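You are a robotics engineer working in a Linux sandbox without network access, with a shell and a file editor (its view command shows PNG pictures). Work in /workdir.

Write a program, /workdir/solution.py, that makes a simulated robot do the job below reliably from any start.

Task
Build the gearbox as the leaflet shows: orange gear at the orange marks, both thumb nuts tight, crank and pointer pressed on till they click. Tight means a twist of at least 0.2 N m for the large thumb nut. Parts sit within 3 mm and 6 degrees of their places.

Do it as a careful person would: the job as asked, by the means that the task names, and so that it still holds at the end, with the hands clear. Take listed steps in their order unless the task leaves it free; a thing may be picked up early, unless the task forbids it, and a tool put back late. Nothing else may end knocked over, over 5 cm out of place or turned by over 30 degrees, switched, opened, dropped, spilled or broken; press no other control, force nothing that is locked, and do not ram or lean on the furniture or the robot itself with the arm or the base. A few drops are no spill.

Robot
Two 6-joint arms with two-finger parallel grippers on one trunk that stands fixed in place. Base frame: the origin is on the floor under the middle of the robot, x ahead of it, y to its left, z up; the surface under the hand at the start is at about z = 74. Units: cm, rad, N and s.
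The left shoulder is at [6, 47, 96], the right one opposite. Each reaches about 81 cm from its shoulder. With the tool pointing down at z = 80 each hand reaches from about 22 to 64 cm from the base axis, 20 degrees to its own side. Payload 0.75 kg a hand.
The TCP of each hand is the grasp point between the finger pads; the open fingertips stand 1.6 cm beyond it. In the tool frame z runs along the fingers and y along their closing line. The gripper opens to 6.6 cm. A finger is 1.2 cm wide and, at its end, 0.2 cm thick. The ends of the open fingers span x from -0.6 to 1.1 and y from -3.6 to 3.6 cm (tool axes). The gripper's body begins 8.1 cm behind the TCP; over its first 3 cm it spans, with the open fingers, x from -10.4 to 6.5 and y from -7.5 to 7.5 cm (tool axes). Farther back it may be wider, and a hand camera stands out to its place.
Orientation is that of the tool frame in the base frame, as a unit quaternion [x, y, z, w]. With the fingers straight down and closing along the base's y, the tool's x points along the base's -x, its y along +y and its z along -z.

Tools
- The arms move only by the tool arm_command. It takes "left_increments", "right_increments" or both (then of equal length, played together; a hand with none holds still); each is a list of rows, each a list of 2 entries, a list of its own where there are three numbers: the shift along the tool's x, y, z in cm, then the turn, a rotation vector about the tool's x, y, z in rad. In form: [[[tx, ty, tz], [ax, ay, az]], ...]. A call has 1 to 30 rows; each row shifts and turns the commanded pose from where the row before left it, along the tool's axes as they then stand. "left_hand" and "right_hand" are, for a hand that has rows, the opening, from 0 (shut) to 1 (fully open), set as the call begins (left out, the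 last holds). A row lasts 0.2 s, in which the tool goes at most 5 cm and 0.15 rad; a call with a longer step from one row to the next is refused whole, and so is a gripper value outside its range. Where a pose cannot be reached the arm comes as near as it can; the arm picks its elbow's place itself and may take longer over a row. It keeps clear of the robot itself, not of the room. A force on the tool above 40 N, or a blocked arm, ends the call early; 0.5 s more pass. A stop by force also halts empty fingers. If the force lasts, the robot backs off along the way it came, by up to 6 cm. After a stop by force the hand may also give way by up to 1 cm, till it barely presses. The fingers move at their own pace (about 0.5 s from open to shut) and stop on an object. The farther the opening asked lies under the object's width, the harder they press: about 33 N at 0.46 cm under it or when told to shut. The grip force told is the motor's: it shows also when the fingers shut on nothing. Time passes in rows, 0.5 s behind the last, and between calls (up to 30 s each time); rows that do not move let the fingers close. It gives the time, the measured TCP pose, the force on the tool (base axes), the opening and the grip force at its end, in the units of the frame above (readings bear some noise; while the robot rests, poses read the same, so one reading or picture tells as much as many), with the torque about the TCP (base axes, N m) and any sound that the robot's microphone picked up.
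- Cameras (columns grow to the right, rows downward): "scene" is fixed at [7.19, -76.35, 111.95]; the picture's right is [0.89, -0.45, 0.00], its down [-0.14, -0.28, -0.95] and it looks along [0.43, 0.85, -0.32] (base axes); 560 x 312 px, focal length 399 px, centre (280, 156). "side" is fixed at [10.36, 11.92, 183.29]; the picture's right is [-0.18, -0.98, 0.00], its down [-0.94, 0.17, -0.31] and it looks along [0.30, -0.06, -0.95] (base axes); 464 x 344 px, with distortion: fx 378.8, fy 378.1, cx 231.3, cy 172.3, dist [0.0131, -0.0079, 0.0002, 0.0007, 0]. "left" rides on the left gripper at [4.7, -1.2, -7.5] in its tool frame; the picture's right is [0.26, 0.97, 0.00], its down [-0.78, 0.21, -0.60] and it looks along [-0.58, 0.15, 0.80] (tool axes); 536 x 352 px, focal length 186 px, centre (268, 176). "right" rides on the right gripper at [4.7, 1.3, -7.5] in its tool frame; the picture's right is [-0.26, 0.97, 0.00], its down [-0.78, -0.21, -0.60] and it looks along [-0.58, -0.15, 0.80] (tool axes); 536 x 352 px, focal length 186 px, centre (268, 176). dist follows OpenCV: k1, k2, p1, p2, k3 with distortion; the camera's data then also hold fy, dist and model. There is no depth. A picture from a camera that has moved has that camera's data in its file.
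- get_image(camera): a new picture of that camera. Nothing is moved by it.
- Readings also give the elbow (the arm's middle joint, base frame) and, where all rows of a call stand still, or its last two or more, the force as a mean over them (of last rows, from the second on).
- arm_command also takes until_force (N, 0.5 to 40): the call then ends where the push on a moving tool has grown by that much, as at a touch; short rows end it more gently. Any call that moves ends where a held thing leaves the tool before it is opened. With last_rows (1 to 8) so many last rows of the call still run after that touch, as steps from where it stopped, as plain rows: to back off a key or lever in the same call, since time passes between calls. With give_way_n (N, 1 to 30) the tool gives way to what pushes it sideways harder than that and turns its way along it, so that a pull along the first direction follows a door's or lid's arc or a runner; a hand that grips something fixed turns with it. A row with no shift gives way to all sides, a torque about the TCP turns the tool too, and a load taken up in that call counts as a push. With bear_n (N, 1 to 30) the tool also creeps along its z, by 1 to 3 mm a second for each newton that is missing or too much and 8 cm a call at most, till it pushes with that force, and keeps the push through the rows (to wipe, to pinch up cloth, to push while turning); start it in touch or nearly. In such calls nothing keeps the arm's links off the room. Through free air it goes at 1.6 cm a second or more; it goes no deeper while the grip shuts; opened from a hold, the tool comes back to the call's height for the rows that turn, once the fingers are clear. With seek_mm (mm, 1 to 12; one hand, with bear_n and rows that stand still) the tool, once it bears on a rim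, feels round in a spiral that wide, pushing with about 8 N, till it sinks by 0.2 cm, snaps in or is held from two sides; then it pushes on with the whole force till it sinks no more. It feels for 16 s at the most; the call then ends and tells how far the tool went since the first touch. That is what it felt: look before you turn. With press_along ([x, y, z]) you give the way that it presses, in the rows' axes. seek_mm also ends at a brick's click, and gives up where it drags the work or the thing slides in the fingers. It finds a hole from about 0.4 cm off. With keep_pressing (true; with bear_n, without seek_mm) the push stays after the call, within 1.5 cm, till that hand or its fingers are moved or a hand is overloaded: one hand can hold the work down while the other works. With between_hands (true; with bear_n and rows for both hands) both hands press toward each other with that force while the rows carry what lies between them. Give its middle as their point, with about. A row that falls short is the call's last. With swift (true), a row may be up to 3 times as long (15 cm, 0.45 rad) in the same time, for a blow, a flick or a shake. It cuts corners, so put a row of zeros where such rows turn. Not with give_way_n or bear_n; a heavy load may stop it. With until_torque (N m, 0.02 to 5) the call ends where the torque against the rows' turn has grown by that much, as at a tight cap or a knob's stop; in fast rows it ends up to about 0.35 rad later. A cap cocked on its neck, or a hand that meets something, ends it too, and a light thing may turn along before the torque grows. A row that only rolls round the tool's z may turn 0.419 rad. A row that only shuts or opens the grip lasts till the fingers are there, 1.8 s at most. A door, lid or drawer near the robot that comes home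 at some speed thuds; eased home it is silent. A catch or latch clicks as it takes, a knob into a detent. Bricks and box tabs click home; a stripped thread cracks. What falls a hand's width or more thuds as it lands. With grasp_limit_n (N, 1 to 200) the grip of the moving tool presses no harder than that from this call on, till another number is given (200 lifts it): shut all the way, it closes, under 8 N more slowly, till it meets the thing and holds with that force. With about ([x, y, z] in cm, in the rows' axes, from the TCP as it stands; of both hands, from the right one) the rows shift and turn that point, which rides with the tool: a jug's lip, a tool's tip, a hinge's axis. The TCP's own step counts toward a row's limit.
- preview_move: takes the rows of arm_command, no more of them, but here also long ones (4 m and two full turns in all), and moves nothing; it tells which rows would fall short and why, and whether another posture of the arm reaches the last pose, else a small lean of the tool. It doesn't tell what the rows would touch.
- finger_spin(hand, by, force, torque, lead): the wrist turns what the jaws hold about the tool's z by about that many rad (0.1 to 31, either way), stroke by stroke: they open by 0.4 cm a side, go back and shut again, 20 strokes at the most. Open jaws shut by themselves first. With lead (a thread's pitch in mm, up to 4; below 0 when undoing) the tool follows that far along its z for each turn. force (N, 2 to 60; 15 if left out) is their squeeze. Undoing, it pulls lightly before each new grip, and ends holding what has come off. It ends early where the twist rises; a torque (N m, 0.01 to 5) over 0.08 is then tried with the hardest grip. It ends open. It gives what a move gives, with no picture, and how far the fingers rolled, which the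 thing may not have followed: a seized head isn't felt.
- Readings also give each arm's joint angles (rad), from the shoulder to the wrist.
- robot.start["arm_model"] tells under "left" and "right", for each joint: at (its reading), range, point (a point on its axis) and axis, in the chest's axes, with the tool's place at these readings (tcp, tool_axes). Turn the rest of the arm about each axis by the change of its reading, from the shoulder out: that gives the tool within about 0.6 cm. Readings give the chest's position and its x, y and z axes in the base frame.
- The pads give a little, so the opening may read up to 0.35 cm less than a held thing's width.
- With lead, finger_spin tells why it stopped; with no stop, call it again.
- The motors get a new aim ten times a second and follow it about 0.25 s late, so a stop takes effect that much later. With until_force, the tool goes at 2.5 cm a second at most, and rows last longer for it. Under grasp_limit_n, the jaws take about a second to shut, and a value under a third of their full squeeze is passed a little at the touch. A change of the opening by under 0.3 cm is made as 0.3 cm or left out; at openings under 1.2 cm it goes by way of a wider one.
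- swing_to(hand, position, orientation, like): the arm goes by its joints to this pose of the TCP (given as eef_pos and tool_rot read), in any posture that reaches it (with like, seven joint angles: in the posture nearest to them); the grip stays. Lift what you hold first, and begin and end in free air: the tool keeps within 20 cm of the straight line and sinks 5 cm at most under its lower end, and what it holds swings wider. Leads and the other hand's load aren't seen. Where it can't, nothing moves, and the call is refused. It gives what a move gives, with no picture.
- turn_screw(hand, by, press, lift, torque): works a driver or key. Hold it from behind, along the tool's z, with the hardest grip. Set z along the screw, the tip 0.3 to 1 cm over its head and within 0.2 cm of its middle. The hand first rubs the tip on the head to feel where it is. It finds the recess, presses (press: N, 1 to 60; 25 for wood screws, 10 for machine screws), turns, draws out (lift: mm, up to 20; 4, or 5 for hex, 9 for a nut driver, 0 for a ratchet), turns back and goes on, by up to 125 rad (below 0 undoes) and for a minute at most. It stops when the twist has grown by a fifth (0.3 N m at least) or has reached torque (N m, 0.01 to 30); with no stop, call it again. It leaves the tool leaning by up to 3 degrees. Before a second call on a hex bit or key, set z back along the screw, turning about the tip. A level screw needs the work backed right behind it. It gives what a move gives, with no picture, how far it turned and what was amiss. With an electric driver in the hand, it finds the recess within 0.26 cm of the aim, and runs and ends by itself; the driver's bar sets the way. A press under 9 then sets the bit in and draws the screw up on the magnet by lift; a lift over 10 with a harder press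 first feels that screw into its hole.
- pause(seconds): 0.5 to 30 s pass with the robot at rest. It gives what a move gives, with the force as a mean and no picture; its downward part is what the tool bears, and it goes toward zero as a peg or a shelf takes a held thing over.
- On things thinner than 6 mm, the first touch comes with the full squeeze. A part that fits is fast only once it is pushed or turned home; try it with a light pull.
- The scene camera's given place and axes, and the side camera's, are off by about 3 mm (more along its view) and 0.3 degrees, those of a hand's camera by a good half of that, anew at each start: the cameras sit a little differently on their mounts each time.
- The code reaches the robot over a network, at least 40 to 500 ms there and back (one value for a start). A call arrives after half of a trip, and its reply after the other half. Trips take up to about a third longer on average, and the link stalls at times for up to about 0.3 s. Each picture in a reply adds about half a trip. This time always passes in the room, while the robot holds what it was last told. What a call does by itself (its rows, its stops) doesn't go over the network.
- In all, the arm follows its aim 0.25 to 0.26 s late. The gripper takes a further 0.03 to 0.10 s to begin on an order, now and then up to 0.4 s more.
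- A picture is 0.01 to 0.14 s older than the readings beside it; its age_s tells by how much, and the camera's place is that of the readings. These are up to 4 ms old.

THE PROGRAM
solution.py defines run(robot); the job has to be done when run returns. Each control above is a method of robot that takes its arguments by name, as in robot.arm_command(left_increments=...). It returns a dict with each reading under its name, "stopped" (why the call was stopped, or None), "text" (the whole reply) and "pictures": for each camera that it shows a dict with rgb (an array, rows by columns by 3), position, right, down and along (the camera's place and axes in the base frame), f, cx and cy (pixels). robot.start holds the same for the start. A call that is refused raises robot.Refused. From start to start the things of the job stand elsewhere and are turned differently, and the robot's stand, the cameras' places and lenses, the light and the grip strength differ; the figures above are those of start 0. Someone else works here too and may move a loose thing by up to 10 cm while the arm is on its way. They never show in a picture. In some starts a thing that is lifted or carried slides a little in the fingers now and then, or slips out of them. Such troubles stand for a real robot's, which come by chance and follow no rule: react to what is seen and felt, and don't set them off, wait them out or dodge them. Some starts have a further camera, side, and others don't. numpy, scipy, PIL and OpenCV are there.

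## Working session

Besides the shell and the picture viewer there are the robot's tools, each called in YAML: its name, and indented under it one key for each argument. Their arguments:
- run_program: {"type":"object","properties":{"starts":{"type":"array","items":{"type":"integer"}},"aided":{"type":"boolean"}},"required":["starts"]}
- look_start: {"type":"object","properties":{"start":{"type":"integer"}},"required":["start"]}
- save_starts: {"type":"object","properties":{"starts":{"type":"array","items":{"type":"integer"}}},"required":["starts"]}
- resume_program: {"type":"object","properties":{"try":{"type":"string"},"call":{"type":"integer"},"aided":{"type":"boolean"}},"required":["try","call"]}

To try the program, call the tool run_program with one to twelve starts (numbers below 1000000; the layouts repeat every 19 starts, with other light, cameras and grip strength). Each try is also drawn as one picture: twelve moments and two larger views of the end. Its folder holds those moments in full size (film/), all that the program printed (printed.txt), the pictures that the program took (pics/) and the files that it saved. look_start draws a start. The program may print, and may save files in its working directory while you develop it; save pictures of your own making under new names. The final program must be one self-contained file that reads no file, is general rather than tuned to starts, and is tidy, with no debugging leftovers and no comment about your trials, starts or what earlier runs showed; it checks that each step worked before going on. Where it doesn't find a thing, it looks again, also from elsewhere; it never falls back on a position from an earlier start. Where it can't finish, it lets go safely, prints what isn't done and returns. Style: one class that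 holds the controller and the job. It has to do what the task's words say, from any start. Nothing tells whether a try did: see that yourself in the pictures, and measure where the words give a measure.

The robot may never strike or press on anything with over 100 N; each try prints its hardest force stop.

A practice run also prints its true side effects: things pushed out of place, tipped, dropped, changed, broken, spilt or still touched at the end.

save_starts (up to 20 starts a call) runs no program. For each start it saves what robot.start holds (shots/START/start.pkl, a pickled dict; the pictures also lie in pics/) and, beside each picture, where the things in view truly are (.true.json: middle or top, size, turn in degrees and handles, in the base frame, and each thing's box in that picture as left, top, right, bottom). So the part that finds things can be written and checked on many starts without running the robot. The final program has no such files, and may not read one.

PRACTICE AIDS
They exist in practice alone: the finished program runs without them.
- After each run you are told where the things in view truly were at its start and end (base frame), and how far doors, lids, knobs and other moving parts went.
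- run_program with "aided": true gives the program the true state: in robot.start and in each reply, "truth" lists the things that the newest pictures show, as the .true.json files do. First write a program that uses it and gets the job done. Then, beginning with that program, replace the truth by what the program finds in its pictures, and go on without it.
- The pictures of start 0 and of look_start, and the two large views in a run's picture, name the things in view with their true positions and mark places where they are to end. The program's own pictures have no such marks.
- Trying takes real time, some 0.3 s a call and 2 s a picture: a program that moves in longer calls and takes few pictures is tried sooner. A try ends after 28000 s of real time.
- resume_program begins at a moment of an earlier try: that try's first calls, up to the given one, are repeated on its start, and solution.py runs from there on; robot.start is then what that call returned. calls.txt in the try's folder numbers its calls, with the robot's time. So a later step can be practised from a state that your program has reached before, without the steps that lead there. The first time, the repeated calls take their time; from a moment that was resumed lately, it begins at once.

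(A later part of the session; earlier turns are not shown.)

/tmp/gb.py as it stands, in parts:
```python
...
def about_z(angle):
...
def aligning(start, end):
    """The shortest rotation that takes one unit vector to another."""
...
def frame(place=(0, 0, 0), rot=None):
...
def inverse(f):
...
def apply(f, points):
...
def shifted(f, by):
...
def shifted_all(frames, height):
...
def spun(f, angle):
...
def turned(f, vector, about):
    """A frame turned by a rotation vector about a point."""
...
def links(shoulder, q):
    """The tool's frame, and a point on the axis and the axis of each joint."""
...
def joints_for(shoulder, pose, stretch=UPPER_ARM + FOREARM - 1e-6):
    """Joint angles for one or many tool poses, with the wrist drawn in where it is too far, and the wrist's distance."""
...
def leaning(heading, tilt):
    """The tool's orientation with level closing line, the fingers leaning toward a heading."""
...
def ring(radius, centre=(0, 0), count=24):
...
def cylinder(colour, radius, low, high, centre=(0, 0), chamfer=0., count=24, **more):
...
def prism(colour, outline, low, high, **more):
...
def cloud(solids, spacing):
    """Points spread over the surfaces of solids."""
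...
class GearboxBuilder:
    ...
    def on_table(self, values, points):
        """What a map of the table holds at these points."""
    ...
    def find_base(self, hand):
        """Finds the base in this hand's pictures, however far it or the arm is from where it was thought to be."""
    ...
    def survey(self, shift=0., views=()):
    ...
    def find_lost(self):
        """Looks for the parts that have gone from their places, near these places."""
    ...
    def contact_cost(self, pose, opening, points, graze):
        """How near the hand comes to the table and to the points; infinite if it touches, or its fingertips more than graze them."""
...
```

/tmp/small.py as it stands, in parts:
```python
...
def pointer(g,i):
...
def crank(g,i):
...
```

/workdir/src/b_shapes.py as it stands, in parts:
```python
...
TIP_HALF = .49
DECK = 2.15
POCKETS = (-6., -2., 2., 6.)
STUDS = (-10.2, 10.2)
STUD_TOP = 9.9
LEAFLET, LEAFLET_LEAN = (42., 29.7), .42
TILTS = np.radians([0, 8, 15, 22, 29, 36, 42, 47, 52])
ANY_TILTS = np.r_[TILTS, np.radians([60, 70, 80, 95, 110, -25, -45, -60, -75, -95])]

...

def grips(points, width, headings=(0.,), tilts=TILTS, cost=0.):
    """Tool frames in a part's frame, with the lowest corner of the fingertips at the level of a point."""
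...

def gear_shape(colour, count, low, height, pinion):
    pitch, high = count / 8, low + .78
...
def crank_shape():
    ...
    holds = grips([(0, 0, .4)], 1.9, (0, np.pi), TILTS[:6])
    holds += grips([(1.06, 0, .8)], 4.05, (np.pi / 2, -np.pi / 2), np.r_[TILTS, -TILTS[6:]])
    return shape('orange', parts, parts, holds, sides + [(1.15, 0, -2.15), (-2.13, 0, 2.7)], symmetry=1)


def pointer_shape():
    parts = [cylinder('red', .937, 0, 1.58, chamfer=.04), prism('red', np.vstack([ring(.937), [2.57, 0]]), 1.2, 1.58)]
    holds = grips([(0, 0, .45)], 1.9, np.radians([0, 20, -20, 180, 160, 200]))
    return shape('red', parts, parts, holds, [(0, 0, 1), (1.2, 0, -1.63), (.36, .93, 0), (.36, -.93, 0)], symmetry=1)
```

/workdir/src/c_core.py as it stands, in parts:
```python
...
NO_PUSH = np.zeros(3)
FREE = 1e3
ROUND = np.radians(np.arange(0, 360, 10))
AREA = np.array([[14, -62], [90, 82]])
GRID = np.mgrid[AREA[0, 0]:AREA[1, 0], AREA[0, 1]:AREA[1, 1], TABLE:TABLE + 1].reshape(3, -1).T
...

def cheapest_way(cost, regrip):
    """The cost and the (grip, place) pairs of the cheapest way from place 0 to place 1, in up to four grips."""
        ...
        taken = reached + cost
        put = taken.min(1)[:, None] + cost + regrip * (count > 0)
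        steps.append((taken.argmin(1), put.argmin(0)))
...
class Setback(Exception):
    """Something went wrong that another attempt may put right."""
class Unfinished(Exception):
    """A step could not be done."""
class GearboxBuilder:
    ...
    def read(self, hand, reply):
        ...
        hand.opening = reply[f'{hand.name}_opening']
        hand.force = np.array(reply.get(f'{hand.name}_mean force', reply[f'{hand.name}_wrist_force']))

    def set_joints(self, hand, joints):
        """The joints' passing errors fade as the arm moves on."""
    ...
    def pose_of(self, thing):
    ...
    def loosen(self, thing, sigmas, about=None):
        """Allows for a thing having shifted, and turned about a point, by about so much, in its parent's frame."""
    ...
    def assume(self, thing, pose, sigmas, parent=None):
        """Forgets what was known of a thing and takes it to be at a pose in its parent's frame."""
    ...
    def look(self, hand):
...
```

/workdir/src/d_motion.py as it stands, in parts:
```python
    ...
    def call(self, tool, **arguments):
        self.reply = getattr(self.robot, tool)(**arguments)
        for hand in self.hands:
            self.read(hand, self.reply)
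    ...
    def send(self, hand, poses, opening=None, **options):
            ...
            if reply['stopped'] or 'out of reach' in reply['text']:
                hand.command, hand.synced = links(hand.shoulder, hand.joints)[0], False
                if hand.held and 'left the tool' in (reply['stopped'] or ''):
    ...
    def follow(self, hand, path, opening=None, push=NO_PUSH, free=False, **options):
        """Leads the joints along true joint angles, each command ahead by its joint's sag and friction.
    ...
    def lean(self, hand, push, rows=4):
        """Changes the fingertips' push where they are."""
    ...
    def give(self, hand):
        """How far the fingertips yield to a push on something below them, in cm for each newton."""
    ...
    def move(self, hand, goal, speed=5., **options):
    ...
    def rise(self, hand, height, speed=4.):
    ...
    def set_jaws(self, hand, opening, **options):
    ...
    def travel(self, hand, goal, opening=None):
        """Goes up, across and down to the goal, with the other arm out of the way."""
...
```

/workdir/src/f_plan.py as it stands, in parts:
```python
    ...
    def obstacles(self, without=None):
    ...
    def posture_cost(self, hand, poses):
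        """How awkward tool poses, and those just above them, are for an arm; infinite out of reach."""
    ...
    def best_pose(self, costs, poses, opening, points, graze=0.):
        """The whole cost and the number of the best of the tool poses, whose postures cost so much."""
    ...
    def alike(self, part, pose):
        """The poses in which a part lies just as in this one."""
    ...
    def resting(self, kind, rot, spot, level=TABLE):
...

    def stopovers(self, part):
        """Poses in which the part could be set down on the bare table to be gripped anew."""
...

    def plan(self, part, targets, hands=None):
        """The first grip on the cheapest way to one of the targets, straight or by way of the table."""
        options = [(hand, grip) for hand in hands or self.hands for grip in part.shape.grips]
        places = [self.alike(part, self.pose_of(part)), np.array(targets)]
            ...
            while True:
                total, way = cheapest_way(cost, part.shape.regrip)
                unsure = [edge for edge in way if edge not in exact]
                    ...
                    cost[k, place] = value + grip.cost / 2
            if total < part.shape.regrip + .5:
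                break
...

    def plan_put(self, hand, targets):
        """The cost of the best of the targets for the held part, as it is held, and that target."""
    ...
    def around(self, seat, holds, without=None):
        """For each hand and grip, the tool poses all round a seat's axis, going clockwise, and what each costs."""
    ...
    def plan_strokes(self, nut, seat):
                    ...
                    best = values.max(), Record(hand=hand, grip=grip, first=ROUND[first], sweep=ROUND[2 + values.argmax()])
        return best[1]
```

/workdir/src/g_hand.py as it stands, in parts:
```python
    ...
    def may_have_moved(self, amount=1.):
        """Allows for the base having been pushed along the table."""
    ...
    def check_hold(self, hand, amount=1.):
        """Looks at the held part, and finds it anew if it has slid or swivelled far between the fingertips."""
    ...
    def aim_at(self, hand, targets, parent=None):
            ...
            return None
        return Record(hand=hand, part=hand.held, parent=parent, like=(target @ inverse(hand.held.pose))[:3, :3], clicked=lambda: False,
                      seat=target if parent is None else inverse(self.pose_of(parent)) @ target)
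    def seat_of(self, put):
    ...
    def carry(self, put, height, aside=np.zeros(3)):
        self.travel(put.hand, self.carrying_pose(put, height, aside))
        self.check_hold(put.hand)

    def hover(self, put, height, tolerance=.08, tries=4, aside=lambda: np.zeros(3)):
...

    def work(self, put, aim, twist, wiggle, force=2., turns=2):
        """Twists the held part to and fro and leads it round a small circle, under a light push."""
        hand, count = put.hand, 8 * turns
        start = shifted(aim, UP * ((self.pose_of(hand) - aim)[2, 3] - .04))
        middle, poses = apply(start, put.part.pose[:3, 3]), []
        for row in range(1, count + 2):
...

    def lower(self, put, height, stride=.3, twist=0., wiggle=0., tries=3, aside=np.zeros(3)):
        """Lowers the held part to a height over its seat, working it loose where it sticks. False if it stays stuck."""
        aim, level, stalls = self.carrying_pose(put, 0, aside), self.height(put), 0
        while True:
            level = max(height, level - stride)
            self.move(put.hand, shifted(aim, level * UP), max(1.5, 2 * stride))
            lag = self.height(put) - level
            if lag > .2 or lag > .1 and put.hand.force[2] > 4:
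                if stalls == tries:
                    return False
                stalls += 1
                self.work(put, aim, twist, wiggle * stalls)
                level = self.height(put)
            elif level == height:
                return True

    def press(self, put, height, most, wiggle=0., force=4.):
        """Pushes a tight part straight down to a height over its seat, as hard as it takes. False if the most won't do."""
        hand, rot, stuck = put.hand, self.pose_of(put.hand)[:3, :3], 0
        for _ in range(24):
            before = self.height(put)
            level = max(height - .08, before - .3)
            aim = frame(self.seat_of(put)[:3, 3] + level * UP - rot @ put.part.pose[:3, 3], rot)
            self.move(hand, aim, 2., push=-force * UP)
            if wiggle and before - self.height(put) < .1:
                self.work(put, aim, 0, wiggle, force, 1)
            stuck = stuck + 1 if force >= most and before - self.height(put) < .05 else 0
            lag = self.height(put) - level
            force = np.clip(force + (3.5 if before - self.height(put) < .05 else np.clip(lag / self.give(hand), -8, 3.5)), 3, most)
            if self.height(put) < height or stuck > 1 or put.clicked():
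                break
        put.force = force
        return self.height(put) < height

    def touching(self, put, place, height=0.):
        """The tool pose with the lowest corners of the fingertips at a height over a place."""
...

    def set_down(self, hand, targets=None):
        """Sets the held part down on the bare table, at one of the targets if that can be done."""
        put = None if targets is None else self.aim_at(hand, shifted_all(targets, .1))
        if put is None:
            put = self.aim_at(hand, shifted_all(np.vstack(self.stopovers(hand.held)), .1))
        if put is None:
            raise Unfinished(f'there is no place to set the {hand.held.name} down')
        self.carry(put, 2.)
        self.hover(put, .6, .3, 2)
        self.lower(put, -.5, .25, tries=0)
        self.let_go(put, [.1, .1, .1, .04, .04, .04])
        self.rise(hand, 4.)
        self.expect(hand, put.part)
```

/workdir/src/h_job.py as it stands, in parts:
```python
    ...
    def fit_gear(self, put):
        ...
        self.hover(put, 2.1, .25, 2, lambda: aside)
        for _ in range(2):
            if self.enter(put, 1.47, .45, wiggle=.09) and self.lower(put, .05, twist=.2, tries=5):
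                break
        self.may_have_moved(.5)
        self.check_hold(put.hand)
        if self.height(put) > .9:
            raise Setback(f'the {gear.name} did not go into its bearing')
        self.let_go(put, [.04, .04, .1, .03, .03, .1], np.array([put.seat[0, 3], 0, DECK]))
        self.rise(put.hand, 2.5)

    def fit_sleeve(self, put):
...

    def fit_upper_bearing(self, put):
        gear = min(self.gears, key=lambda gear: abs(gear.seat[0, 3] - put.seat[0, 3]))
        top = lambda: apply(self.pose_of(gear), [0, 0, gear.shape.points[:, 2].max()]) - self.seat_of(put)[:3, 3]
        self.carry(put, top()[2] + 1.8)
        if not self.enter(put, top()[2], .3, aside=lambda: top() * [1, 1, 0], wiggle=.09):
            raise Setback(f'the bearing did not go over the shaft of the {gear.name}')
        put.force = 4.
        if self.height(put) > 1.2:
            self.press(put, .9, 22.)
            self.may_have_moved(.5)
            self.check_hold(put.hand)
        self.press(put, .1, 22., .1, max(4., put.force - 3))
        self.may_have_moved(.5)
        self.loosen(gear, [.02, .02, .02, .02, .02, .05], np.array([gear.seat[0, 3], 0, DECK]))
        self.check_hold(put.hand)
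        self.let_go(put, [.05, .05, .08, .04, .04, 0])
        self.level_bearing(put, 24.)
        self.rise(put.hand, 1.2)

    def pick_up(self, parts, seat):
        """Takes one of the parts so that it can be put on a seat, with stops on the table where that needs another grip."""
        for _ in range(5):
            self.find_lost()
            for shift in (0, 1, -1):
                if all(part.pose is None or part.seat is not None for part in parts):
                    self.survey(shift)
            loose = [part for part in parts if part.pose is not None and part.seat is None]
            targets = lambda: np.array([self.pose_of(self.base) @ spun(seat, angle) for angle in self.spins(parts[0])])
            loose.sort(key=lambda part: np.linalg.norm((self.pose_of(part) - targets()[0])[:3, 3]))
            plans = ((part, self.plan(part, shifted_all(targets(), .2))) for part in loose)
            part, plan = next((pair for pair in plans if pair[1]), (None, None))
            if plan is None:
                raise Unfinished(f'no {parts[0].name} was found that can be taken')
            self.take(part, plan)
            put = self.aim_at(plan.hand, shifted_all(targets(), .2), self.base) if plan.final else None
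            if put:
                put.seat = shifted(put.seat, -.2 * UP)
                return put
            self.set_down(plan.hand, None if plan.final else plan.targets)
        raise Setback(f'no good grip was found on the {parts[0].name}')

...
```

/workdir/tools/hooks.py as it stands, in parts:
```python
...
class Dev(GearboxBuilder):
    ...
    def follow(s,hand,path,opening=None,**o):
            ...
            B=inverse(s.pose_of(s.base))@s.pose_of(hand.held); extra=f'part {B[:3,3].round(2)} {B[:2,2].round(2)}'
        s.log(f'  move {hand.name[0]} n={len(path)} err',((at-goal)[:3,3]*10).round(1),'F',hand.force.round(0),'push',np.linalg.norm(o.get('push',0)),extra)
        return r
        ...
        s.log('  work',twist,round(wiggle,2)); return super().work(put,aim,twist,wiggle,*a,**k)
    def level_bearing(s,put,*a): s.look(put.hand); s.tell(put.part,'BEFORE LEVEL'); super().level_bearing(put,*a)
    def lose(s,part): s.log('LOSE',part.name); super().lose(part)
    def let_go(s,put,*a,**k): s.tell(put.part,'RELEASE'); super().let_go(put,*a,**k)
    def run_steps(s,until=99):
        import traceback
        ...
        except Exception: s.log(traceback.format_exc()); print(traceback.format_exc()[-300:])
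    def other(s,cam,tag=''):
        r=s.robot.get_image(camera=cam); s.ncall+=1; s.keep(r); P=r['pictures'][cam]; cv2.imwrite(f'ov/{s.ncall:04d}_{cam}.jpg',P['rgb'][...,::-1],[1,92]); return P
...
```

View /workdir/view/a.png

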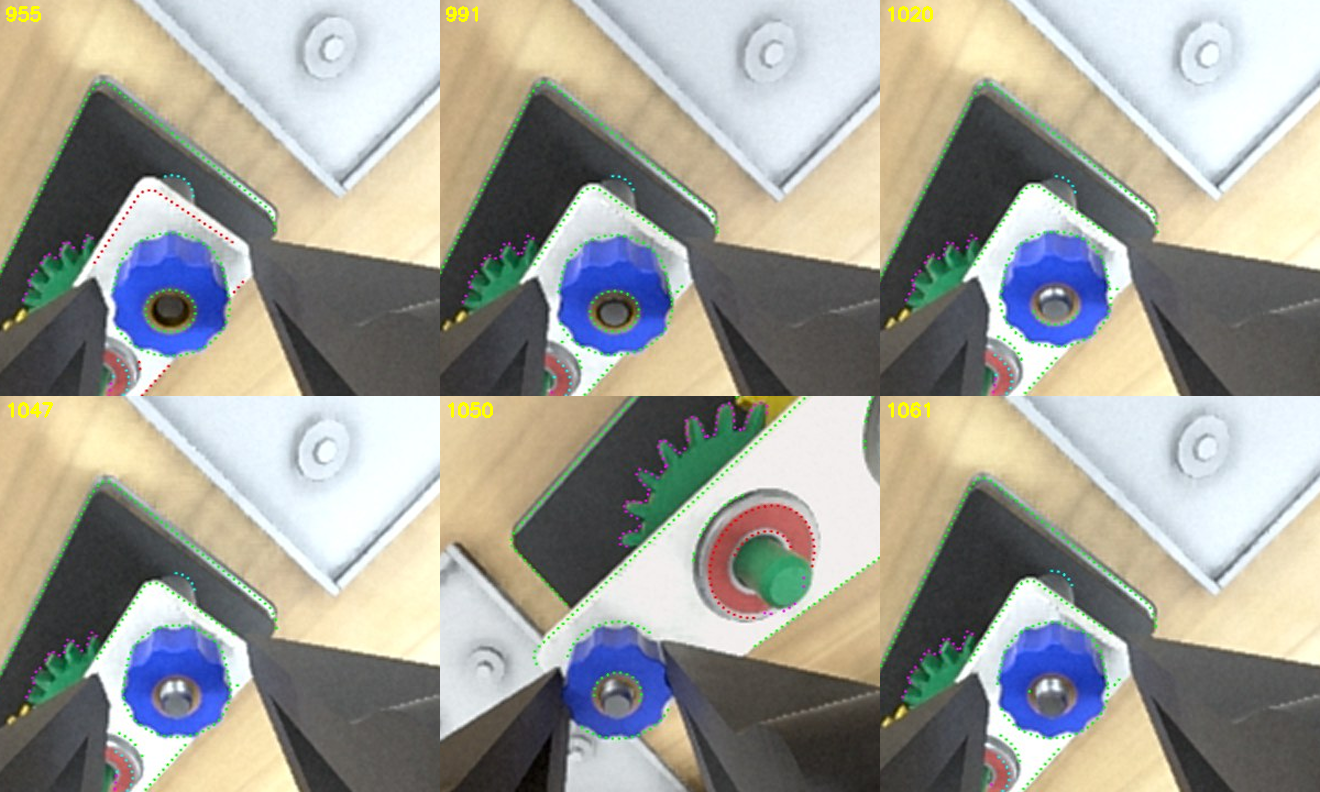

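```bash
cd /workdir; cp -r src /tmp/src_bak1; python - <<'E'
def sub(p,a,b):
    s=open(p).read(); assert s.count(a)==1,(p,a,s.count(a)); open(p,'w').write(s.replace(a,b))
def between(p,a,b,new):
    s=open(p).read(); i=s.index(a); j=s.index(b,i) if b else len(s); open(p,'w').write(s[:i]+new+s[j:])
# shapes
p='src/b_shapes.py'
between(p,"def grips(","def gear_shape",'''def grips(points, width, headings=(0.,), tilts=TILTS, cost=0., axes=np.eye(3)):
    """Tool frames in a part's frame, with the lowest corner of the fingertips at the level of a point.

    The points, headings and tilts are in the given axes (rows), of which the third is up.
    """
    found = []
    for point in points:
        for heading in headings:
            for tilt in tilts:
                rot = leaning(heading, tilt)
                along = np.clip(tilt, -.33, .33)
                place = point + UP * (TIP_HALF - abs(along)) * abs(math.sin(tilt)) - rot @ (FINGERTIP + [along, 0, 0])
                found.append(Record(frame=frame(rot=np.transpose(axes)) @ frame(place, rot), width=width, tilt=tilt, cost=cost))
    return found


def shape(colour, edges, bulk, holds=(), rests=(), symmetry=0, teeth=None, stable=(0,), looks=None, level=.2, tumbles=()):
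    """A kind of part.

    Symmetry counts its like positions about z (0: round). Rests are ways it can lie, stable those it is set down in.
    Holds are grips to fit it with, tumbles grips to turn it over with.
    """
    points = np.vstack([part.points for part in bulk])
    centre = (points.min(0) + points.max(0)) / 2
    rests = [aligning(np.array(down) / np.linalg.norm(down), -UP) for down in [-UP, *rests]]
    return Record(colour=colour, edges=edges, bulk=bulk, grips=holds, tumbles=tumbles, symmetry=symmetry, teeth=teeth,
                  rests=rests, stable=[rests[k] for k in stable], level=TABLE + level,
                  looks=looks or [part for part in edges if part.shows], points=points, cloud=cloud(bulk, .8),
                  centre=centre, radius=np.linalg.norm(points - centre, axis=1).max())


''')
between(p,"def pointer_shape",None,'''def pointer_shape():
    parts = [cylinder('red', .937, 0, 1.58, chamfer=.04), prism('red', np.vstack([ring(.937), [2.57, 0]]), 1.2, 1.58)]
    holds = grips([(0, 0, .45)], 1.9, np.radians([0, 20, -20, 180, 160, 200]))
    flanks = [np.array([math.cos(1.2), side * math.sin(1.2), 0]) for side in (1, -1)]
    tumbles = grips([(0, 0, -.8)], 1.9, ROUND[::3], (-.35, .5), axes=DOWN)
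    for down in flanks:
        axes = [UP, np.cross(UP, down), -down]
        tumbles += grips([(.3, 0, -.35)], 1.9, [0], (-.15, 0), axes=axes) + grips([(.3, 0, -.35)], 1.9, [np.pi], [.25], 1., axes)
    return shape('red', parts, parts, holds, [UP, (1.2, 0, -1.63), *flanks], symmetry=1, tumbles=tumbles)
''')
sub(p,"STUD_TOP = 9.9\n","STUD_TOP = 9.9\nTHREAD = .2 / (2 * np.pi)\nROUND = np.radians(np.arange(0, 360, 10))\n")
sub('src/c_core.py',"ROUND = np.radians(np.arange(0, 360, 10))\n","")
sub('src/c_core.py',"FREE = 1e3\n","REGRIP = 2.5\n")
sub('src/c_core.py',"def cheapest_way(cost, regrip):","def cheapest_way(cost):")
sub('src/c_core.py',"cost + regrip * (count > 0)","cost + REGRIP * (count > 0)")
sub('src/c_core.py',"""reply[f'{hand.name}_wrist_force']))
""","""reply[f'{hand.name}_wrist_force']))
        hand.twist = reply[f'{hand.name}_torque'][2]
""")
sub('src/d_motion.py',"hand.command, hand.synced = links(hand.shoulder, hand.joints)[0], False","hand.command = links(hand.shoulder, hand.joints - sag(hand.shoulder, hand.joints, NO_PUSH))[0]\n                hand.synced = False")
# planning
p='src/f_plan.py'
sub(p,"cheapest_way(cost, part.shape.regrip)","cheapest_way(cost)")
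sub(p,"if total < part.shape.regrip + .5:","if total < REGRIP + .5:")
between(p,"    def stopovers","    def plan(",'''    def free_places(self, part, rots):
        """Poses with these orientations in which the part would rest on the bare table, clear of all else."""
        others = self.obstacles(part)[:, :2]
        found = []
        for spot in np.mgrid[22:64:5, -40:50:6].reshape(2, -1).T:
            if self.on_table(self.wood, ring(2, spot, 8)).min() < .3:
                continue
            near = others[np.linalg.norm(others - spot, axis=1) < part.shape.radius + 3]
            for rot in rots:
                pose = self.resting(part.shape, rot, spot)
                own = apply(pose, part.shape.cloud[::5])[:, :2]
                if self.on_table(self.wood, own).min() > .3 and np.linalg.norm(own[:, None] - near, axis=2).min(initial=9) > 2.5:
                    found.append(pose)
        return found

    def stopovers(self, part):
        """Places where the part could be set down to be gripped anew, each as the poses that lie alike."""
        rots = [about_z(heading) @ rest for rest in part.shape.stable
                for heading in ROUND[::36 if rest[2, 2] > .99 and not part.shape.symmetry else 3]]
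        return [self.alike(part, pose) for pose in self.free_places(part, rots)]

''')
sub(p,"    def plan(self, part, targets, hands=None):","    def plan(self, part, targets):")
s=open(p).read().replace("for hand in hands or self.hands","for hand in self.hands"); open(p,'w').write(s)
sub(p,"    def plan_put(",'''    def plan_tumble(self, part):
        """The easiest of the grips that turn a part over."""
        points, plans = self.obstacles(part), []
        for hand in self.hands:
            for grip in part.shape.tumbles:
                take = self.pose_of(part) @ grip.frame
                cost = self.best_pose(self.posture_cost(hand, take[None]), [take], grip.width + .9, points)[0] + grip.cost
                if np.isfinite(cost) and abs(take[2, 1]) < .3:
                    plans.append(Record(cost=cost, hand=hand, grip=grip, take=take, final=False))
        return min(plans, key=lambda plan: plan.cost, default=None)

    def plan_put(''')
s=open(p).read()+'''
    def plan_press(self, part, top):
        """The hand and the tool's orientation that can best press on a part at this height."""
        best = np.inf, None
        for hand, _, poses, costs in self.around(self.pose_of(part), grips([(0, 0, top)], .6)):
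            costs = costs + .25 * np.abs(joints_for(hand.shoulder, poses)[0] - hand.joints).sum(1)
            if costs.min() < best[0]:
                best = costs.min(), Record(hand=hand, like=poses[costs.argmin(), :3, :3])
        if best[1] is None:
            raise Unfinished(f'no hand can press on the {part.name}')
        return best[1]
'''
s=s.replace("        return best[1]\n\n    def plan_press","        if best[1] is None:\n            raise Unfinished(f'no hand can turn the {nut.name}')\n        return best[1]\n\n    def plan_press")
open(p,'w').write(s)
# handling
p='src/g_hand.py'
sub(p," clicked=lambda: False,","")
sub(p,'''        self.travel(put.hand, self.carrying_pose(put, height, aside))
        self.check_hold(put.hand)
''','''        for _ in range(2):
            self.travel(put.hand, self.carrying_pose(put, height, aside))
            self.may_have_moved()
            self.check_hold(put.hand)
            if put.parent is None or self.base.support is None or self.base.support > .4:
                return
            self.may_have_moved(40.)
            self.find_base(put.hand)
        raise Setback('the base is not where it was')
''')
between(p,"    def lower(","    def touching",'''    def lower(self, put, height, stride=.3, twist=0., wiggle=0., tries=3, aside=np.zeros(3)):
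        """Lowers the held part to a height over its seat, working it loose where it sticks. False if it stays stuck."""
        aim, level, stalls = self.carrying_pose(put, 0, aside), self.height(put), []
        while True:
            level = max(height, level - stride)
            self.move(put.hand, shifted(aim, level * UP), max(1.5, 2 * stride))
            lag = self.height(put) - level
            if lag > .2 or lag > .1 and put.hand.force[2] > 4:
                if len(stalls) == tries or len(stalls) > 1 and stalls[-2] < min(.45, self.height(put) + .08):
                    return False
                stalls.append(self.height(put))
                self.work(put, aim, twist, wiggle * len(stalls))
                level = self.height(put)
            elif level == height:
                return True

    def press(self, put, height, most, wiggle=0., force=4.):
        """Pushes the held part straight down to a height over its seat or to a click, as hard as it takes up to the most."""
        hand, rot, clicks, stuck, drift = put.hand, self.pose_of(put.hand)[:3, :3], self.clicks, 0, np.zeros(3)
        for _ in range(24):
            before = self.height(put)
            level = max(height - .08, before - .3)
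            aim = frame(self.seat_of(put)[:3, 3] + level * UP + drift - rot @ put.part.pose[:3, 3], rot)
            self.move(hand, aim, 2., push=-force * UP)
            if wiggle and before - self.height(put) < .1:
                self.work(put, aim, 0, wiggle, force, 1)
            drift = np.clip(drift + (self.seat_of(put) - self.pose_of(put.part))[:3, 3] * [.5, .5, 0], -.25, .25)
            stalled = before - self.height(put) < .05
            stuck = stuck + 1 if stalled and force >= most else 0
            if self.height(put) < height or stuck > 1 or self.clicks > clicks:
                break
            force = np.clip(force + (3.5 if stalled else np.clip((self.height(put) - level) / self.give(hand), -8, 3.5)), 3, most)
        return force

''')
between(p,"    def touching","    def let_go",'''    def touching(self, plan, place, height=0.):
        """The tool pose with the lowest corners of the fingertips at a height over a place."""
        corner = FINGERTIP + [np.clip(-3.5 * plan.like[2, 0], -TIP_HALF, TIP_HALF), 0, 0]
        return frame(place + height * UP - plan.like @ corner, plan.like)

    def reach_over(self, plan, place, opening):
        """Brings the fingertips over a place."""
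        goal, now = self.touching(plan, place, 1.), self.pose_of(plan.hand)
        if plan.hand.synced and np.linalg.norm(goal[:3, 3] - now[:3, 3]) < 3 and np.abs(goal - now)[:3, :3].max() < .3:
            self.move(plan.hand, goal, opening=opening)
        else:
            self.travel(plan.hand, goal, opening)
        self.look(plan.hand)

    def tamp(self, plan, place, forces, wiggle=0.):
        """Presses with the fingertips on a place, with one force after the other until something clicks."""
        hand, clicks = plan.hand, self.clicks
        self.steer(hand, lambda: self.touching(plan, place(), .35), FINGERTIP, [.15, .15, .3], 2)
        aim = self.touching(plan, place())
        self.move(hand, aim, 2., push=-2 * UP)
        for force in forces:
            if self.clicks > clicks or not self.lean(hand, -force * UP):
                break
            self.work(plan, aim, 0, wiggle, force, 1)
        self.lean(hand, NO_PUSH)
        self.rise(hand, .5)
        self.may_have_moved(.5)

''')
sub(p,'''    def work(self, put, aim, twist, wiggle, force=2., turns=2):
        """Twists the held part to and fro and leads it round a small circle, under a light push."""''','''    def work(self, put, aim, twist, wiggle, force=2., turns=2):
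        """Twists the hand and what it holds to and fro and leads them round a small circle, under a push."""''')
sub(p,"middle, poses = apply(start, put.part.pose[:3, 3]), []","middle, poses = apply(start, hand.held.pose[:3, 3] if hand.held else FINGERTIP), []")
between(p,"    def set_down",None,'''    def set_down(self, hand, targets=None):
        """Sets the held part down on the bare table, at one of the targets if that can be done."""
        put = None if targets is None else self.aim_at(hand, shifted_all(targets, .1))
        if put is None:
            put = self.aim_at(hand, shifted_all(np.vstack(self.stopovers(hand.held)), .1))
        if put is None:
            raise Unfinished(f'there is no place to set the {hand.held.name} down')
        self.carry(put, 2.)
        self.hover(put, .6, .3, 2)
        self.lower(put, -.5, .25, tries=0)
        self.let_go(put, [.1, .1, .1, .04, .04, .04])
        self.rise(hand, 4.)

    def tumble(self, part):
        """Turns a part that cannot be fitted as it lies toward upright, and lets it topple on the bare table."""
        plan = self.plan_tumble(part)
        if plan is None:
            raise Unfinished(f'the {part.name} cannot be taken as it lies')
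        self.take(part, plan)
        rots = [leaning(heading, .88 if plan.grip.tilt <= 0 else -.7) @ part.pose[:3, :3] for heading in ROUND[::3]]
        places = self.free_places(part, rots)
        self.set_down(plan.hand, [pose for pose in places if 25 < np.linalg.norm(pose[:2, 3] - plan.hand.shoulder[:2]) < 46] or places)
        self.lose(part)
''')
p='src/h_job.py'
between(p,"    def level_bearing",None,'''    def fit_upper_bearing(self, put):
        gear = self.enter_on_shaft(put)
        force = 4.
        if self.height(put) > 1.2:
            force = max(4., self.press(put, .9, 22.) - 3)
            self.may_have_moved(.5)
            self.check_hold(put.hand)
        self.press(put, .1, 22., .1, force)
        self.may_have_moved(.5)
        self.loosen(gear, [.02, .02, .02, .02, .02, .05], np.array([gear.seat[0, 3], 0, DECK]))
        self.check_hold(put.hand)
        self.let_go(put, [.05, .05, .08, .04, .04, 0])
        self.rise(put.hand, 1.2)

    def enter_on_shaft(self, put):
        """Sets the held part on the tip of the shaft under its seat, and returns that shaft's gear."""
        gear = min(self.gears, key=lambda gear: abs(gear.seat[0, 3] - put.seat[0, 3]))
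        tip = lambda: apply(self.pose_of(gear), [0, 0, gear.shape.points[:, 2].max()]) - self.seat_of(put)[:3, 3]
        self.carry(put, tip()[2] + 1.8)
        if not self.enter(put, tip()[2], .3, aside=lambda: tip() * [1, 1, 0], wiggle=.09):
            raise Setback(f'the {put.part.name} did not go over the shaft of the {gear.name}')
        return gear

    def seat_bearing(self, bearing, seat):
        """Presses a bearing down with both fingertips, on one side of its bore and then the other, until it sits level."""
        for attempt in range(4):
            _, height, tilt = self.offset(bearing, seat)
            if height < .1 + .03 * attempt and tilt < .06 + .01 * attempt:
                return
            plan = self.plan_press(bearing, .8)
            across = np.cross(plan.like[:, 1], UP)
            top = lambda side: apply(self.pose_of(bearing), [0, 0, .8]) + .5 * side * across
            first = 1 if self.pose_of(bearing)[:3, 2] @ across < 0 else -1
            self.reach_over(plan, top(first), 1.4)
            for side in (first, -first):
                self.tamp(plan, lambda: top(side), (12., 22.) if seat[2, 3] > DECK else (6. + 4 * attempt,), .1 + .04 * attempt)
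                self.loosen(bearing, [.03, .03, .1, .04, .04, 0])
            self.move(plan.hand, shifted(self.pose_of(plan.hand), .8 * UP), opening=3.6)
            self.look(plan.hand)

    def fit_nut(self, put):
        mouth = STUD_TOP - put.seat[2, 3]
        self.carry(put, mouth + 1.8)
        if not self.enter(put, mouth, .6, wiggle=.08):
            raise Setback('the thumb nut did not go over its stud')
        self.let_go(put, np.zeros(6))
        self.assume(put.part, shifted(put.seat, .8 * UP), [.08, .08, .25, .004, .004, 0], self.base)
        self.rise(put.hand, 2.5)

    def tighten(self, nut, seat):
        """Turns a nut down stroke by stroke until it resists, then on in short steps with the hardest grip."""
        plan = self.plan_strokes(nut, seat)
        hand, opening, resists = plan.hand, plan.grip.width + 1.1, False

        def at(angle, height=.1):
            middle = np.r_[nut.pose[:2, 3], seat[2, 3] + height]
            return self.pose_of(self.base) @ frame(middle, about_z(-plan.first - angle)) @ plan.grip.frame

        def arc(start, end, step):
            angles = np.linspace(start, end, int(abs(end - start) / step) + 2)[1:]
            return joints_for(hand.shoulder, np.array([at(angle, .15 - THREAD * angle) for angle in angles]), STRETCH + .6)[0]

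        for stroke in range(int(45 / plan.sweep)):
            if not stroke or not hand.synced:
                self.travel(hand, at(0, 2.5), opening)
                self.look(hand)
            self.steer(hand, lambda: at(0, .15), FINGERTIP, [.15, .15, .2], 3)
            self.set_jaws(hand, 0)
            twists = [0.]
            if resists:
                for angle in np.arange(0, min(.75, plan.sweep), .08):
                    self.follow(hand, arc(angle, angle + .08, .04), push=-3 * UP)
                    twists.append(hand.twist)
                    if hand.twist > .55:
                        break
            elif hand.opening > plan.grip.width - .5:
                angle = plan.sweep
                resists = not self.follow(hand, arc(0, angle, .13), push=-1.5 * UP, until_torque=.15)
            self.set_jaws(hand, opening)
            nut.pose = shifted(nut.pose, -UP * min(THREAD * plan.sweep, max(0, self.offset(nut, seat)[1])))
            self.loosen(nut, [.02, .02, .08, 0, 0, 0])
            self.may_have_moved(.5)
            self.look(hand)
            if len(twists) > 1:
                if sorted(twists)[-2] > .27 or twists[-1] > .55:
                    self.rise(hand, 3.)
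                    return
                resists = False
            if hand.synced:
                self.follow(hand, arc(angle, 0, .14))
        raise Setback('the thumb nut did not get tight')

    def fit_cap(self, put):
        self.enter_on_shaft(put)
        clicks = self.clicks
        self.press(put, -.4, 18.)
        put.part.clicked = self.clicks > clicks
        self.may_have_moved(.5)
        self.check_hold(put.hand)
        self.let_go(put, [.05, .05, .08, .03, .03, .1])
        self.rise(put.hand, 2.5)

    def click_home(self, cap, seat):
        """Presses the crank or the pointer down with the shut fingers until it clicks."""
        for attempt in range(3):
            if cap.clicked:
                return
            plan, clicks = self.plan_press(cap, 1.6), self.clicks
            top = lambda: apply(self.pose_of(cap), [0, 0, 1.6])
            self.reach_over(plan, top(), 0)
            self.tamp(plan, top, np.arange(14., 27 + 5 * attempt, 4), .05 * attempt)
            cap.clicked = self.clicks > clicks
            self.loosen(cap, [.03, .03, .3, .03, .03, .1])
            self.move(plan.hand, shifted(self.pose_of(plan.hand), 2 * UP))
            self.set_jaws(plan.hand, 3.6)
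            self.look(plan.hand)
        if not cap.clicked:
            raise Unfinished(f'the {cap.name} did not click')

    def pick_up(self, parts, seat):
        """Takes one of the parts so that it can be put on a seat, with stops on the table where that needs another grip."""
        for _ in range(8):
            self.find_lost()
            for shift in (0, 1, -1):
                if all(part.pose is None or part.seat is not None for part in parts):
                    self.survey(shift)
            loose = [part for part in parts if part.pose is not None and part.seat is None]
            if not loose:
                raise Unfinished(f'no {parts[0].name} was found')
            targets = lambda: np.array([self.pose_of(self.base) @ spun(seat, angle) for angle in self.spins(parts[0])])
            loose.sort(key=lambda part: np.linalg.norm((self.pose_of(part) - targets()[0])[:3, 3]))
            plans = ((part, self.plan(part, shifted_all(targets(), .2))) for part in loose)
            part, plan = next((pair for pair in plans if pair[1]), (loose[0], None))
            if plan is None:
                self.tumble(part)
                continue
            self.take(part, plan)
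            put = self.aim_at(plan.hand, shifted_all(targets(), .2), self.base) if plan.final else None
            if put:
                put.seat = shifted(put.seat, -.2 * UP)
                return put
            self.set_down(plan.hand, None if plan.final else plan.targets)
            self.expect(plan.hand, part)
        raise Setback(f'no good grip was found on the {parts[0].name}')

    def spins(self, part):
        return (0, np.pi) if part is self.bridge else np.arange(24) * np.pi / 12

    def fit(self, step):
        """Puts one of the step's parts on its seat and checks that it sits there, in several attempts if need be."""
        for _ in range(6):
            try:
                put = self.pick_up(step.parts, step.seat)
                step.insert(put)
                self.look(put.hand)
                if step.finish and self.offset(put.part, step.seat)[0] < .6:
                    step.finish(put.part, step.seat)
                aside, height, tilt = self.offset(put.part, step.seat)
                if aside < .4 and height < (.45 if put.part.shape.teeth else .3) and tilt < .1:
                    put.part.seat = step.seat
                    return
            except Setback as setback:
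                print(f'{setback}; trying again')
                for hand in self.hands:
                    if hand.held:
                        self.set_down(hand)
        raise Unfinished(f'the {step.parts[0].name} could not be fitted')

    def steps(self):
        """The steps in the leaflet's order."""
        def step(parts, along, height, insert, finish=None):
            return Record(parts=parts, seat=frame([along, 0, height]), insert=insert, finish=finish)
        return ([step(self.bearings, x, 1.65, self.fit_lower_bearing, self.seat_bearing) for x in POCKETS]
                + [step([gear], x, 1., self.fit_gear) for x, gear in zip(POCKETS, self.gears)]
                + [step(self.sleeves, x, DECK, self.fit_sleeve) for x in STUDS]
                + [step([self.bridge], 0, 7.13, self.fit_bridge)]
                + [step(self.bearings, x, 7.63, self.fit_upper_bearing, self.seat_bearing) for x in POCKETS]
                + [step(self.nuts, x, 8.13, self.fit_nut, self.tighten) for x in STUDS]
                + [step([cap], x, 8.9, self.fit_cap, self.click_home) for cap, x in ((self.pointer, 6.), (self.crank, -6.))])

    def done(self, step):
        return any(part.seat is not None and np.allclose(part.seat, step.seat, atol=.1) for part in step.parts)
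''')
p='tools/hooks.py'
between(p,"    def level_bearing","    def lose","""    def seat_bearing(s,b,seat): s.tell(b,'BEFORE SEAT'); super().seat_bearing(b,seat)
    def tamp(s,plan,place,forces,wiggle=0.):
        s.log('  TAMP',list(forces),wiggle,'tilt',round(np.degrees(np.arccos(-plan.like[2,2])))); super().tamp(plan,place,forces,wiggle)
    def plan_strokes(s,nut,seat):
        S=super().plan_strokes(nut,seat); s.log('strokes',S.hand.name,np.degrees([S.grip.tilt,S.first,S.sweep]).round()); s.nut=nut; return S
""")
between(p,"    def run_steps","    def other",'''    def run_steps(s,until=99,only=None):
        import traceback
        try:
            for k,step in enumerate(s.steps()[:until]):
                if s.done(step) or only and k not in only: continue
                n=s.ncall; s.log('=== STEP',k,step.parts[0].name); s.nut=None; s.fit(step)
                s.tell([p for p in step.parts if p.seat is step.seat][0],f'DONE {k} in {s.ncall-n} calls'); s.save(f's{k+1}')
        except Exception: s.log(traceback.format_exc()); print(traceback.format_exc()[-300:])
''')
sub(p,"""        s.log(f'  move {hand.name[0]}""","""        elif np.any(o.get('push',0)): extra=f'tip {apply(inverse(s.pose_of(s.base))@s.pose_of(hand),FINGERTIP).round(2)}'
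        if getattr(s,'nut',None) and np.any(o.get('push',0)):
            extra+=f' twist {hand.twist} dq6 {(joints_for(hand.shoulder,hand.command)[0]-hand.joints)[5]:.3f} open {hand.opening}'
            if len(path)<5:
                s.keep(s.robot.get_image(camera=hand.name)); s.ncall+=1; t=s.true_of(s.nut); bt=s.true_of(s.base)
                extra+=f' nut {t and (t["yaw"],t["centre"])} base {bt and bt["yaw"]}'
        s.log(f'  move {hand.name[0]}""")
E
cat > solution.py <<'E'
import sys; sys.path.insert(0,'/workdir/tools')
from hooks import *
def run(robot):
    b=Dev.load(robot,'/workdir/runs/020_start47/s15.pkl'); b.clicks=0
    b.pointer.shape=pointer_shape(); b.crank.shape=crank_shape()
    for h in b.hands: h.synced=False; h.bias*=0
    b.run_steps(only=[18]); b.run_steps(only=[17])
E
cd tools; python - <<'E'
from hooks import *
import os; os.chdir('/tmp')
b=Dev.load(None,'/workdir/runs/020_start47/s15.pkl'); b.pointer.shape=pointer_shape(); b.crank.shape=crank_shape()
for k in (17,18):
    st=b.steps()[k]; part=st.parts[0]; t=time.time()
    T=np.array([b.pose_of(b.base)@spun(st.seat,a) for a in b.spins(part)])
    p=b.plan(part,shifted_all(T,.2)); print(part.name,b.pose_of(part).round(2),p and (p.cost,p.hand.name,p.grip.tilt,p.final),time.time()-t)
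p=b.plan_tumble(b.pointer); print(p)
for st in b.steps()[11:15]:
    part=[q for q in st.parts if q.seat is not None and np.allclose(q.seat,st.seat,atol=.1)][0]; t=time.time(); P=b.plan_press(part,.8); print(P.hand.name,P.like[:,2],time.time()-t)
E
```

```text
pointer [[ 0.95 -0.32  0.01 27.79]
 [-0.32 -0.95 -0.01 32.01]
 [ 0.01  0.01 -1.   75.66]
 [ 0.    0.    0.    1.  ]] None 0.42230892181396484
crank [[ 0.41  0.1   0.91 31.65]
 [ 0.91  0.01 -0.41 15.75]
 [-0.04  1.   -0.09 75.12]
 [ 0.    0.    0.    1.  ]] None 0.33364295959472656
namespace(cost=np.float64(0.3391775957901171), hand=namespace(name='left', at=slice(0, 12, None), parent=None, pose=None, shape=None, shoulder=array([ 6., 47., 96.]), side=np.float64(1.0), error=array([ 0.011, -0.003, -0.002, -0.027,  0.017, -0.045, -0.   ,  0.   , -0.   ,  0.   , -0.   ,  0.   ]), held=None, joints=array([-0.133, -0.356,  2.207,  0.023,  1.277,  0.073]), gain=array([0.973, 0.964, 0.957]), bias=array([-0.002, -0.006,  0.003,  0.002,  0.002, -0.002]), push=array([0., 0., 0.]), synced=True, parked=True, opening=2.49, force=array([0.3, 0.3, 0.7]), command=array([[-0.977,  0.21 ,  0.031, 30.533],
       [ 0.21 ,  0.978,  0.016, 44.239],
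       [-0.027,  0.022, -0.999, 98.261],
       [ 0.   ,  0.   ,  0.   ,  1.   ]]), camera=namespace(name='camera', at=slice(12, 18, None), parent=namespace(...), pose=array([[ 0.258, -0.774, -0.578,  4.615],
       [ 0.966,  0.207,  0.153, -1.253],
       [ 0.001, -0.598,  0.801, -7.589],
       [ 0.   ,  0.   ,  0.   ,  1.   ]]), shape=None)), grip=namespace(frame=array([[-0.814,  0.5  , -0.297,  0.503],
       [-0.47 , -0.866, -0.171,  0.29 ],
       [-0.343,  0.   ,  0.939, -0.757],
       [ 0.   ,  0.   ,  0.   ,  1.   ]]), width=1.9, tilt=-0.35, cost=0.0), take=array([[-0.625,  0.75 , -0.215, 28.164],
       [ 0.708,  0.661,  0.247, 31.58 ],
       [ 0.328,  0.002, -0.945, 76.423],
       [ 0.   ,  0.   ,  0.   ,  1.   ]]), final=False)
right [ 0.131  0.256 -0.958] 0.5697259902954102
right [ 0.114  0.154 -0.981] 0.6410107612609863
right [ 0.132  0.091 -0.987] 0.6181166172027588
right [ 0.057  0.066 -0.996] 0.6332590579986572
```

```bash
cd /workdir; python - <<'E'
def sub(p,a,b):
    s=open(p).read(); assert s.count(a)==1,(p,a,s.count(a)); open(p,'w').write(s.replace(a,b))
p='src/b_shapes.py'
sub(p,"np.r_[TILTS, -TILTS[6:]])","np.r_[TILTS, np.radians([58, 65, -45, -52, -58, -65])])")
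sub(p,"(-2.13, 0, 2.7)], symmetry=1)","(-2.13, 0, 2.7)], symmetry=1, stable=(1, 2))")
E
cd tools; python - <<'E'
from hooks import *
import os; os.chdir('/tmp')
b=Dev.load(None,'/workdir/runs/020_start47/s15.pkl'); b.pointer.shape=pointer_shape(); b.crank.shape=crank_shape()
st=b.steps()[18]; part=st.parts[0]
P0=part.pose.copy()
for a in range(0,360,30):
    part.pose=turned(P0,[0,0,np.radians(a)],apply(P0,part.shape.centre)); t=time.time()
    T=np.array([b.pose_of(b.base)@spun(st.seat,a) for a in b.spins(part)])
    p=b.plan(part,shifted_all(T,.2)); print(a,p and (round(p.cost,1),p.hand.name,np.degrees(p.grip.tilt).round(),p.final),round(time.time()-t,1))
E
```

```text
0 (np.float64(5.1), 'left', np.float64(58.0), True) 0.6
30 (np.float64(5.2), 'left', np.float64(58.0), True) 0.6
60 (np.float64(5.3), 'left', np.float64(58.0), True) 0.7
90 (np.float64(5.5), 'left', np.float64(58.0), True) 0.6
120 (np.float64(6.3), 'left', np.float64(58.0), True) 0.7
150 None 0.6
180 (np.float64(6.5), 'left', np.float64(58.0), True) 0.7
210 (np.float64(5.6), 'left', np.float64(58.0), True) 0.6
240 (np.float64(5.3), 'right', np.float64(-52.0), True) 0.6
270 (np.float64(5.2), 'left', np.float64(58.0), True) 0.6
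300 (np.float64(5.7), 'left', np.float64(65.0), True) 0.7
330 None 0.7
```

```bash
cd /workdir/tools; python - <<'E'
from hooks import *
import os; os.chdir('/tmp')
b=Dev.load(None,'/workdir/runs/020_start47/s15.pkl'); b.pointer.shape=pointer_shape(); b.crank.shape=crank_shape()
st=b.steps()[18]; part=st.parts[0]
P0=part.pose.copy(); pts=b.obstacles(part)
T=shifted_all(np.array([b.pose_of(b.base)@spun(st.seat,a) for a in b.spins(part)]),.2)
print(len(b.stopovers(part)))
for a in (330,150):
    part.pose=turned(P0,[0,0,np.radians(a)],apply(P0,part.shape.centre))
    for h in b.hands:
      for g in part.shape.grips:
        take=part.pose@g.frame
        if take[2,2]>-.55: continue
        q,d=joints_for(h.shoulder,take)
        print(a,h.name,np.degrees(g.tilt).round(),'world',np.degrees(np.arccos(-take[2,2])).round(),'post',b.posture_cost(h,take[None]).round(1),q.round(1),d.round(),'contact',round(b.contact_cost(take,g.width+.9,pts,0),1),'put',b.best_pose(b.posture_cost(h,T@g.frame),T@g.frame,g.width+.9,pts))
E
```

```text
876
330 left -45.0 world 50.0 post [inf] [-0.9  1.2  0.8  0.   2.  -3. ] 58.0 contact inf put (np.float64(2.2981934047482437), np.int64(13))
330 left -52.0 world 43.0 post [inf] [-0.9  1.1  1.   0.   1.8 -3. ] 56.0 contact 0.7 put (np.float64(2.9566948875267607), np.int64(13))
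330 left -58.0 world 37.0 post [inf] [-0.8  1.   1.2  0.   1.7 -3. ] 54.0 contact 0.4 put (np.float64(3.602039790129077), np.int64(13))
330 left -65.0 world 30.0 post [inf] [-0.8  0.9  1.3  0.   1.5 -3. ] 52.0 contact 0.0 put (np.float64(4.447420841983492), np.int64(13))
330 left 42.0 world 53.0 post [inf] [-0.9  1.3  0.7  0.   2.1  0.1] 59.0 contact inf put (np.float64(2.0190260748388984), np.int64(7))
330 left 47.0 world 48.0 post [inf] [-0.9  1.2  0.8  0.   2.   0.1] 58.0 contact inf put (np.float64(2.5755401368279314), np.int64(5))
330 left 52.0 world 43.0 post [inf] [-0.9  1.1  1.   0.   1.8  0.1] 56.0 contact inf put (np.float64(3.125573294757782), np.int64(13))
330 left 58.0 world 37.0 post [1.3] [-0.9  1.   1.1  0.   1.7  0.1] 54.0 contact inf put (np.float64(3.833219437588985), np.int64(13))
330 left 65.0 world 30.0 post [0.8] [-0.8  0.9  1.3  0.   1.5  0.1] 52.0 contact inf put (np.float64(4.743916282678782), np.int64(13))
330 right -45.0 world 50.0 post [inf] [ 0.9  1.5  0.2  0.9  1.3 -1.4] 63.0 contact inf put (np.float64(2.333189973059644), np.int64(20))
330 right -52.0 world 43.0 post [inf] [ 1.   1.5  0.2  0.7  1.3 -1.4] 64.0 contact 0.7 put (np.float64(3.1464072067479862), np.int64(13))
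330 right -58.0 world 37.0 post [inf] [ 1.   1.4  0.2  0.6  1.3 -1.3] 64.0 contact 0.4 put (np.float64(3.860215311209567), np.int64(13))
330 right -65.0 world 30.0 post [inf] [ 1.   1.4  0.2  0.5  1.4 -1.2] 65.0 contact 0.0 put (np.float64(4.796835942966215), np.int64(13))
330 right 42.0 world 53.0 post [inf] [0.9 1.5 0.2 0.9 1.3 1.7] 63.0 contact inf put (np.float64(2.0159850785059032), np.int64(13))
330 right 47.0 world 48.0 post [inf] [0.9 1.5 0.2 0.8 1.3 1.7] 63.0 contact inf put (np.float64(2.5903601864881445), np.int64(13))
330 right 52.0 world 43.0 post [inf] [1.  1.5 0.2 0.7 1.3 1.8] 64.0 contact inf put (np.float64(3.2502882729263662), np.int64(13))
330 right 58.0 world 37.0 post [inf] [1.  1.4 0.2 0.6 1.3 1.8] 64.0 contact inf put (np.float64(4.131929855567588), np.int64(13))
330 right 65.0 world 30.0 post [inf] [1.  1.4 0.2 0.5 1.4 1.9] 65.0 contact inf put (np.float64(5.1874831135225365), np.int64(11))
150 left -45.0 world 50.0 post [inf] [-0.8  0.6  2.4 -3.   0.7 -3.1] 27.0 contact 0.8 put (np.float64(2.2981934047482437), np.int64(13))
150 left -52.0 world 43.0 post [inf] [-0.8  0.5  2.4 -3.   0.5 -3.1] 28.0 contact 0.0 put (np.float64(2.9566948875267607), np.int64(13))
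150 left -58.0 world 37.0 post [inf] [-0.8  0.5  2.3 -3.   0.3  3.1] 30.0 contact 0.0 put (np.float64(3.602039790129077), np.int64(13))
150 left -65.0 world 30.0 post [inf] [-0.8  0.4  2.2 -2.9  0.1  3. ] 32.0 contact 0.0 put (np.float64(4.447420841983492), np.int64(13))
150 left 42.0 world 53.0 post [inf] [-0.8  0.6  2.4 -3.   0.8  0. ] 26.0 contact inf put (np.float64(2.0190260748388984), np.int64(7))
150 left 47.0 world 48.0 post [inf] [-0.8  0.5  2.4 -3.   0.7  0. ] 27.0 contact inf put (np.float64(2.5755401368279314), np.int64(5))
150 left 52.0 world 43.0 post [inf] [-0.8  0.5  2.4 -3.   0.5  0. ] 28.0 contact inf put (np.float64(3.125573294757782), np.int64(13))
150 left 58.0 world 37.0 post [inf] [-0.8  0.5  2.3 -3.   0.3  0. ] 29.0 contact 0.0 put (np.float64(3.833219437588985), np.int64(13))
150 left 65.0 world 30.0 post [inf] [-0.8  0.4  2.3 -2.9  0.1 -0.1] 31.0 contact 0.0 put (np.float64(4.743916282678782), np.int64(13))
150 right -45.0 world 50.0 post [inf] [ 1.3  1.5  0.2 -0.7  2.   2.2] 78.0 contact 0.8 put (np.float64(2.333189973059644), np.int64(20))
150 right -52.0 world 43.0 post [inf] [ 1.3  1.5  0.2 -0.6  1.9  2.2] 76.0 contact 0.0 put (np.float64(3.1464072067479862), np.int64(13))
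150 right -58.0 world 37.0 post [inf] [ 1.3  1.4  0.2 -0.5  1.9  2.2] 75.0 contact 0.0 put (np.float64(3.860215311209567), np.int64(13))
150 right -65.0 world 30.0 post [inf] [ 1.3  1.4  0.2 -0.4  1.8  2.2] 74.0 contact 0.0 put (np.float64(4.796835942966215), np.int64(13))
150 right 42.0 world 53.0 post [inf] [ 1.3  1.5  0.2 -0.7  2.  -0.9] 79.0 contact inf put (np.float64(2.0159850785059032), np.int64(13))
150 right 47.0 world 48.0 post [inf] [ 1.3  1.5  0.2 -0.7  2.  -0.9] 78.0 contact inf put (np.float64(2.5903601864881445), np.int64(13))
150 right 52.0 world 43.0 post [inf] [ 1.3  1.5  0.2 -0.6  1.9 -0.9] 77.0 contact inf put (np.float64(3.2502882729263662), np.int64(13))
150 right 58.0 world 37.0 post [inf] [ 1.3  1.4  0.2 -0.5  1.9 -0.9] 75.0 contact 0.0 put (np.float64(4.131929855567588), np.int64(13))
150 right 65.0 world 30.0 post [inf] [ 1.3  1.4  0.2 -0.4  1.8 -0.9] 74.0 contact 0.0 put (np.float64(5.1874831135225365), np.int64(11))
```

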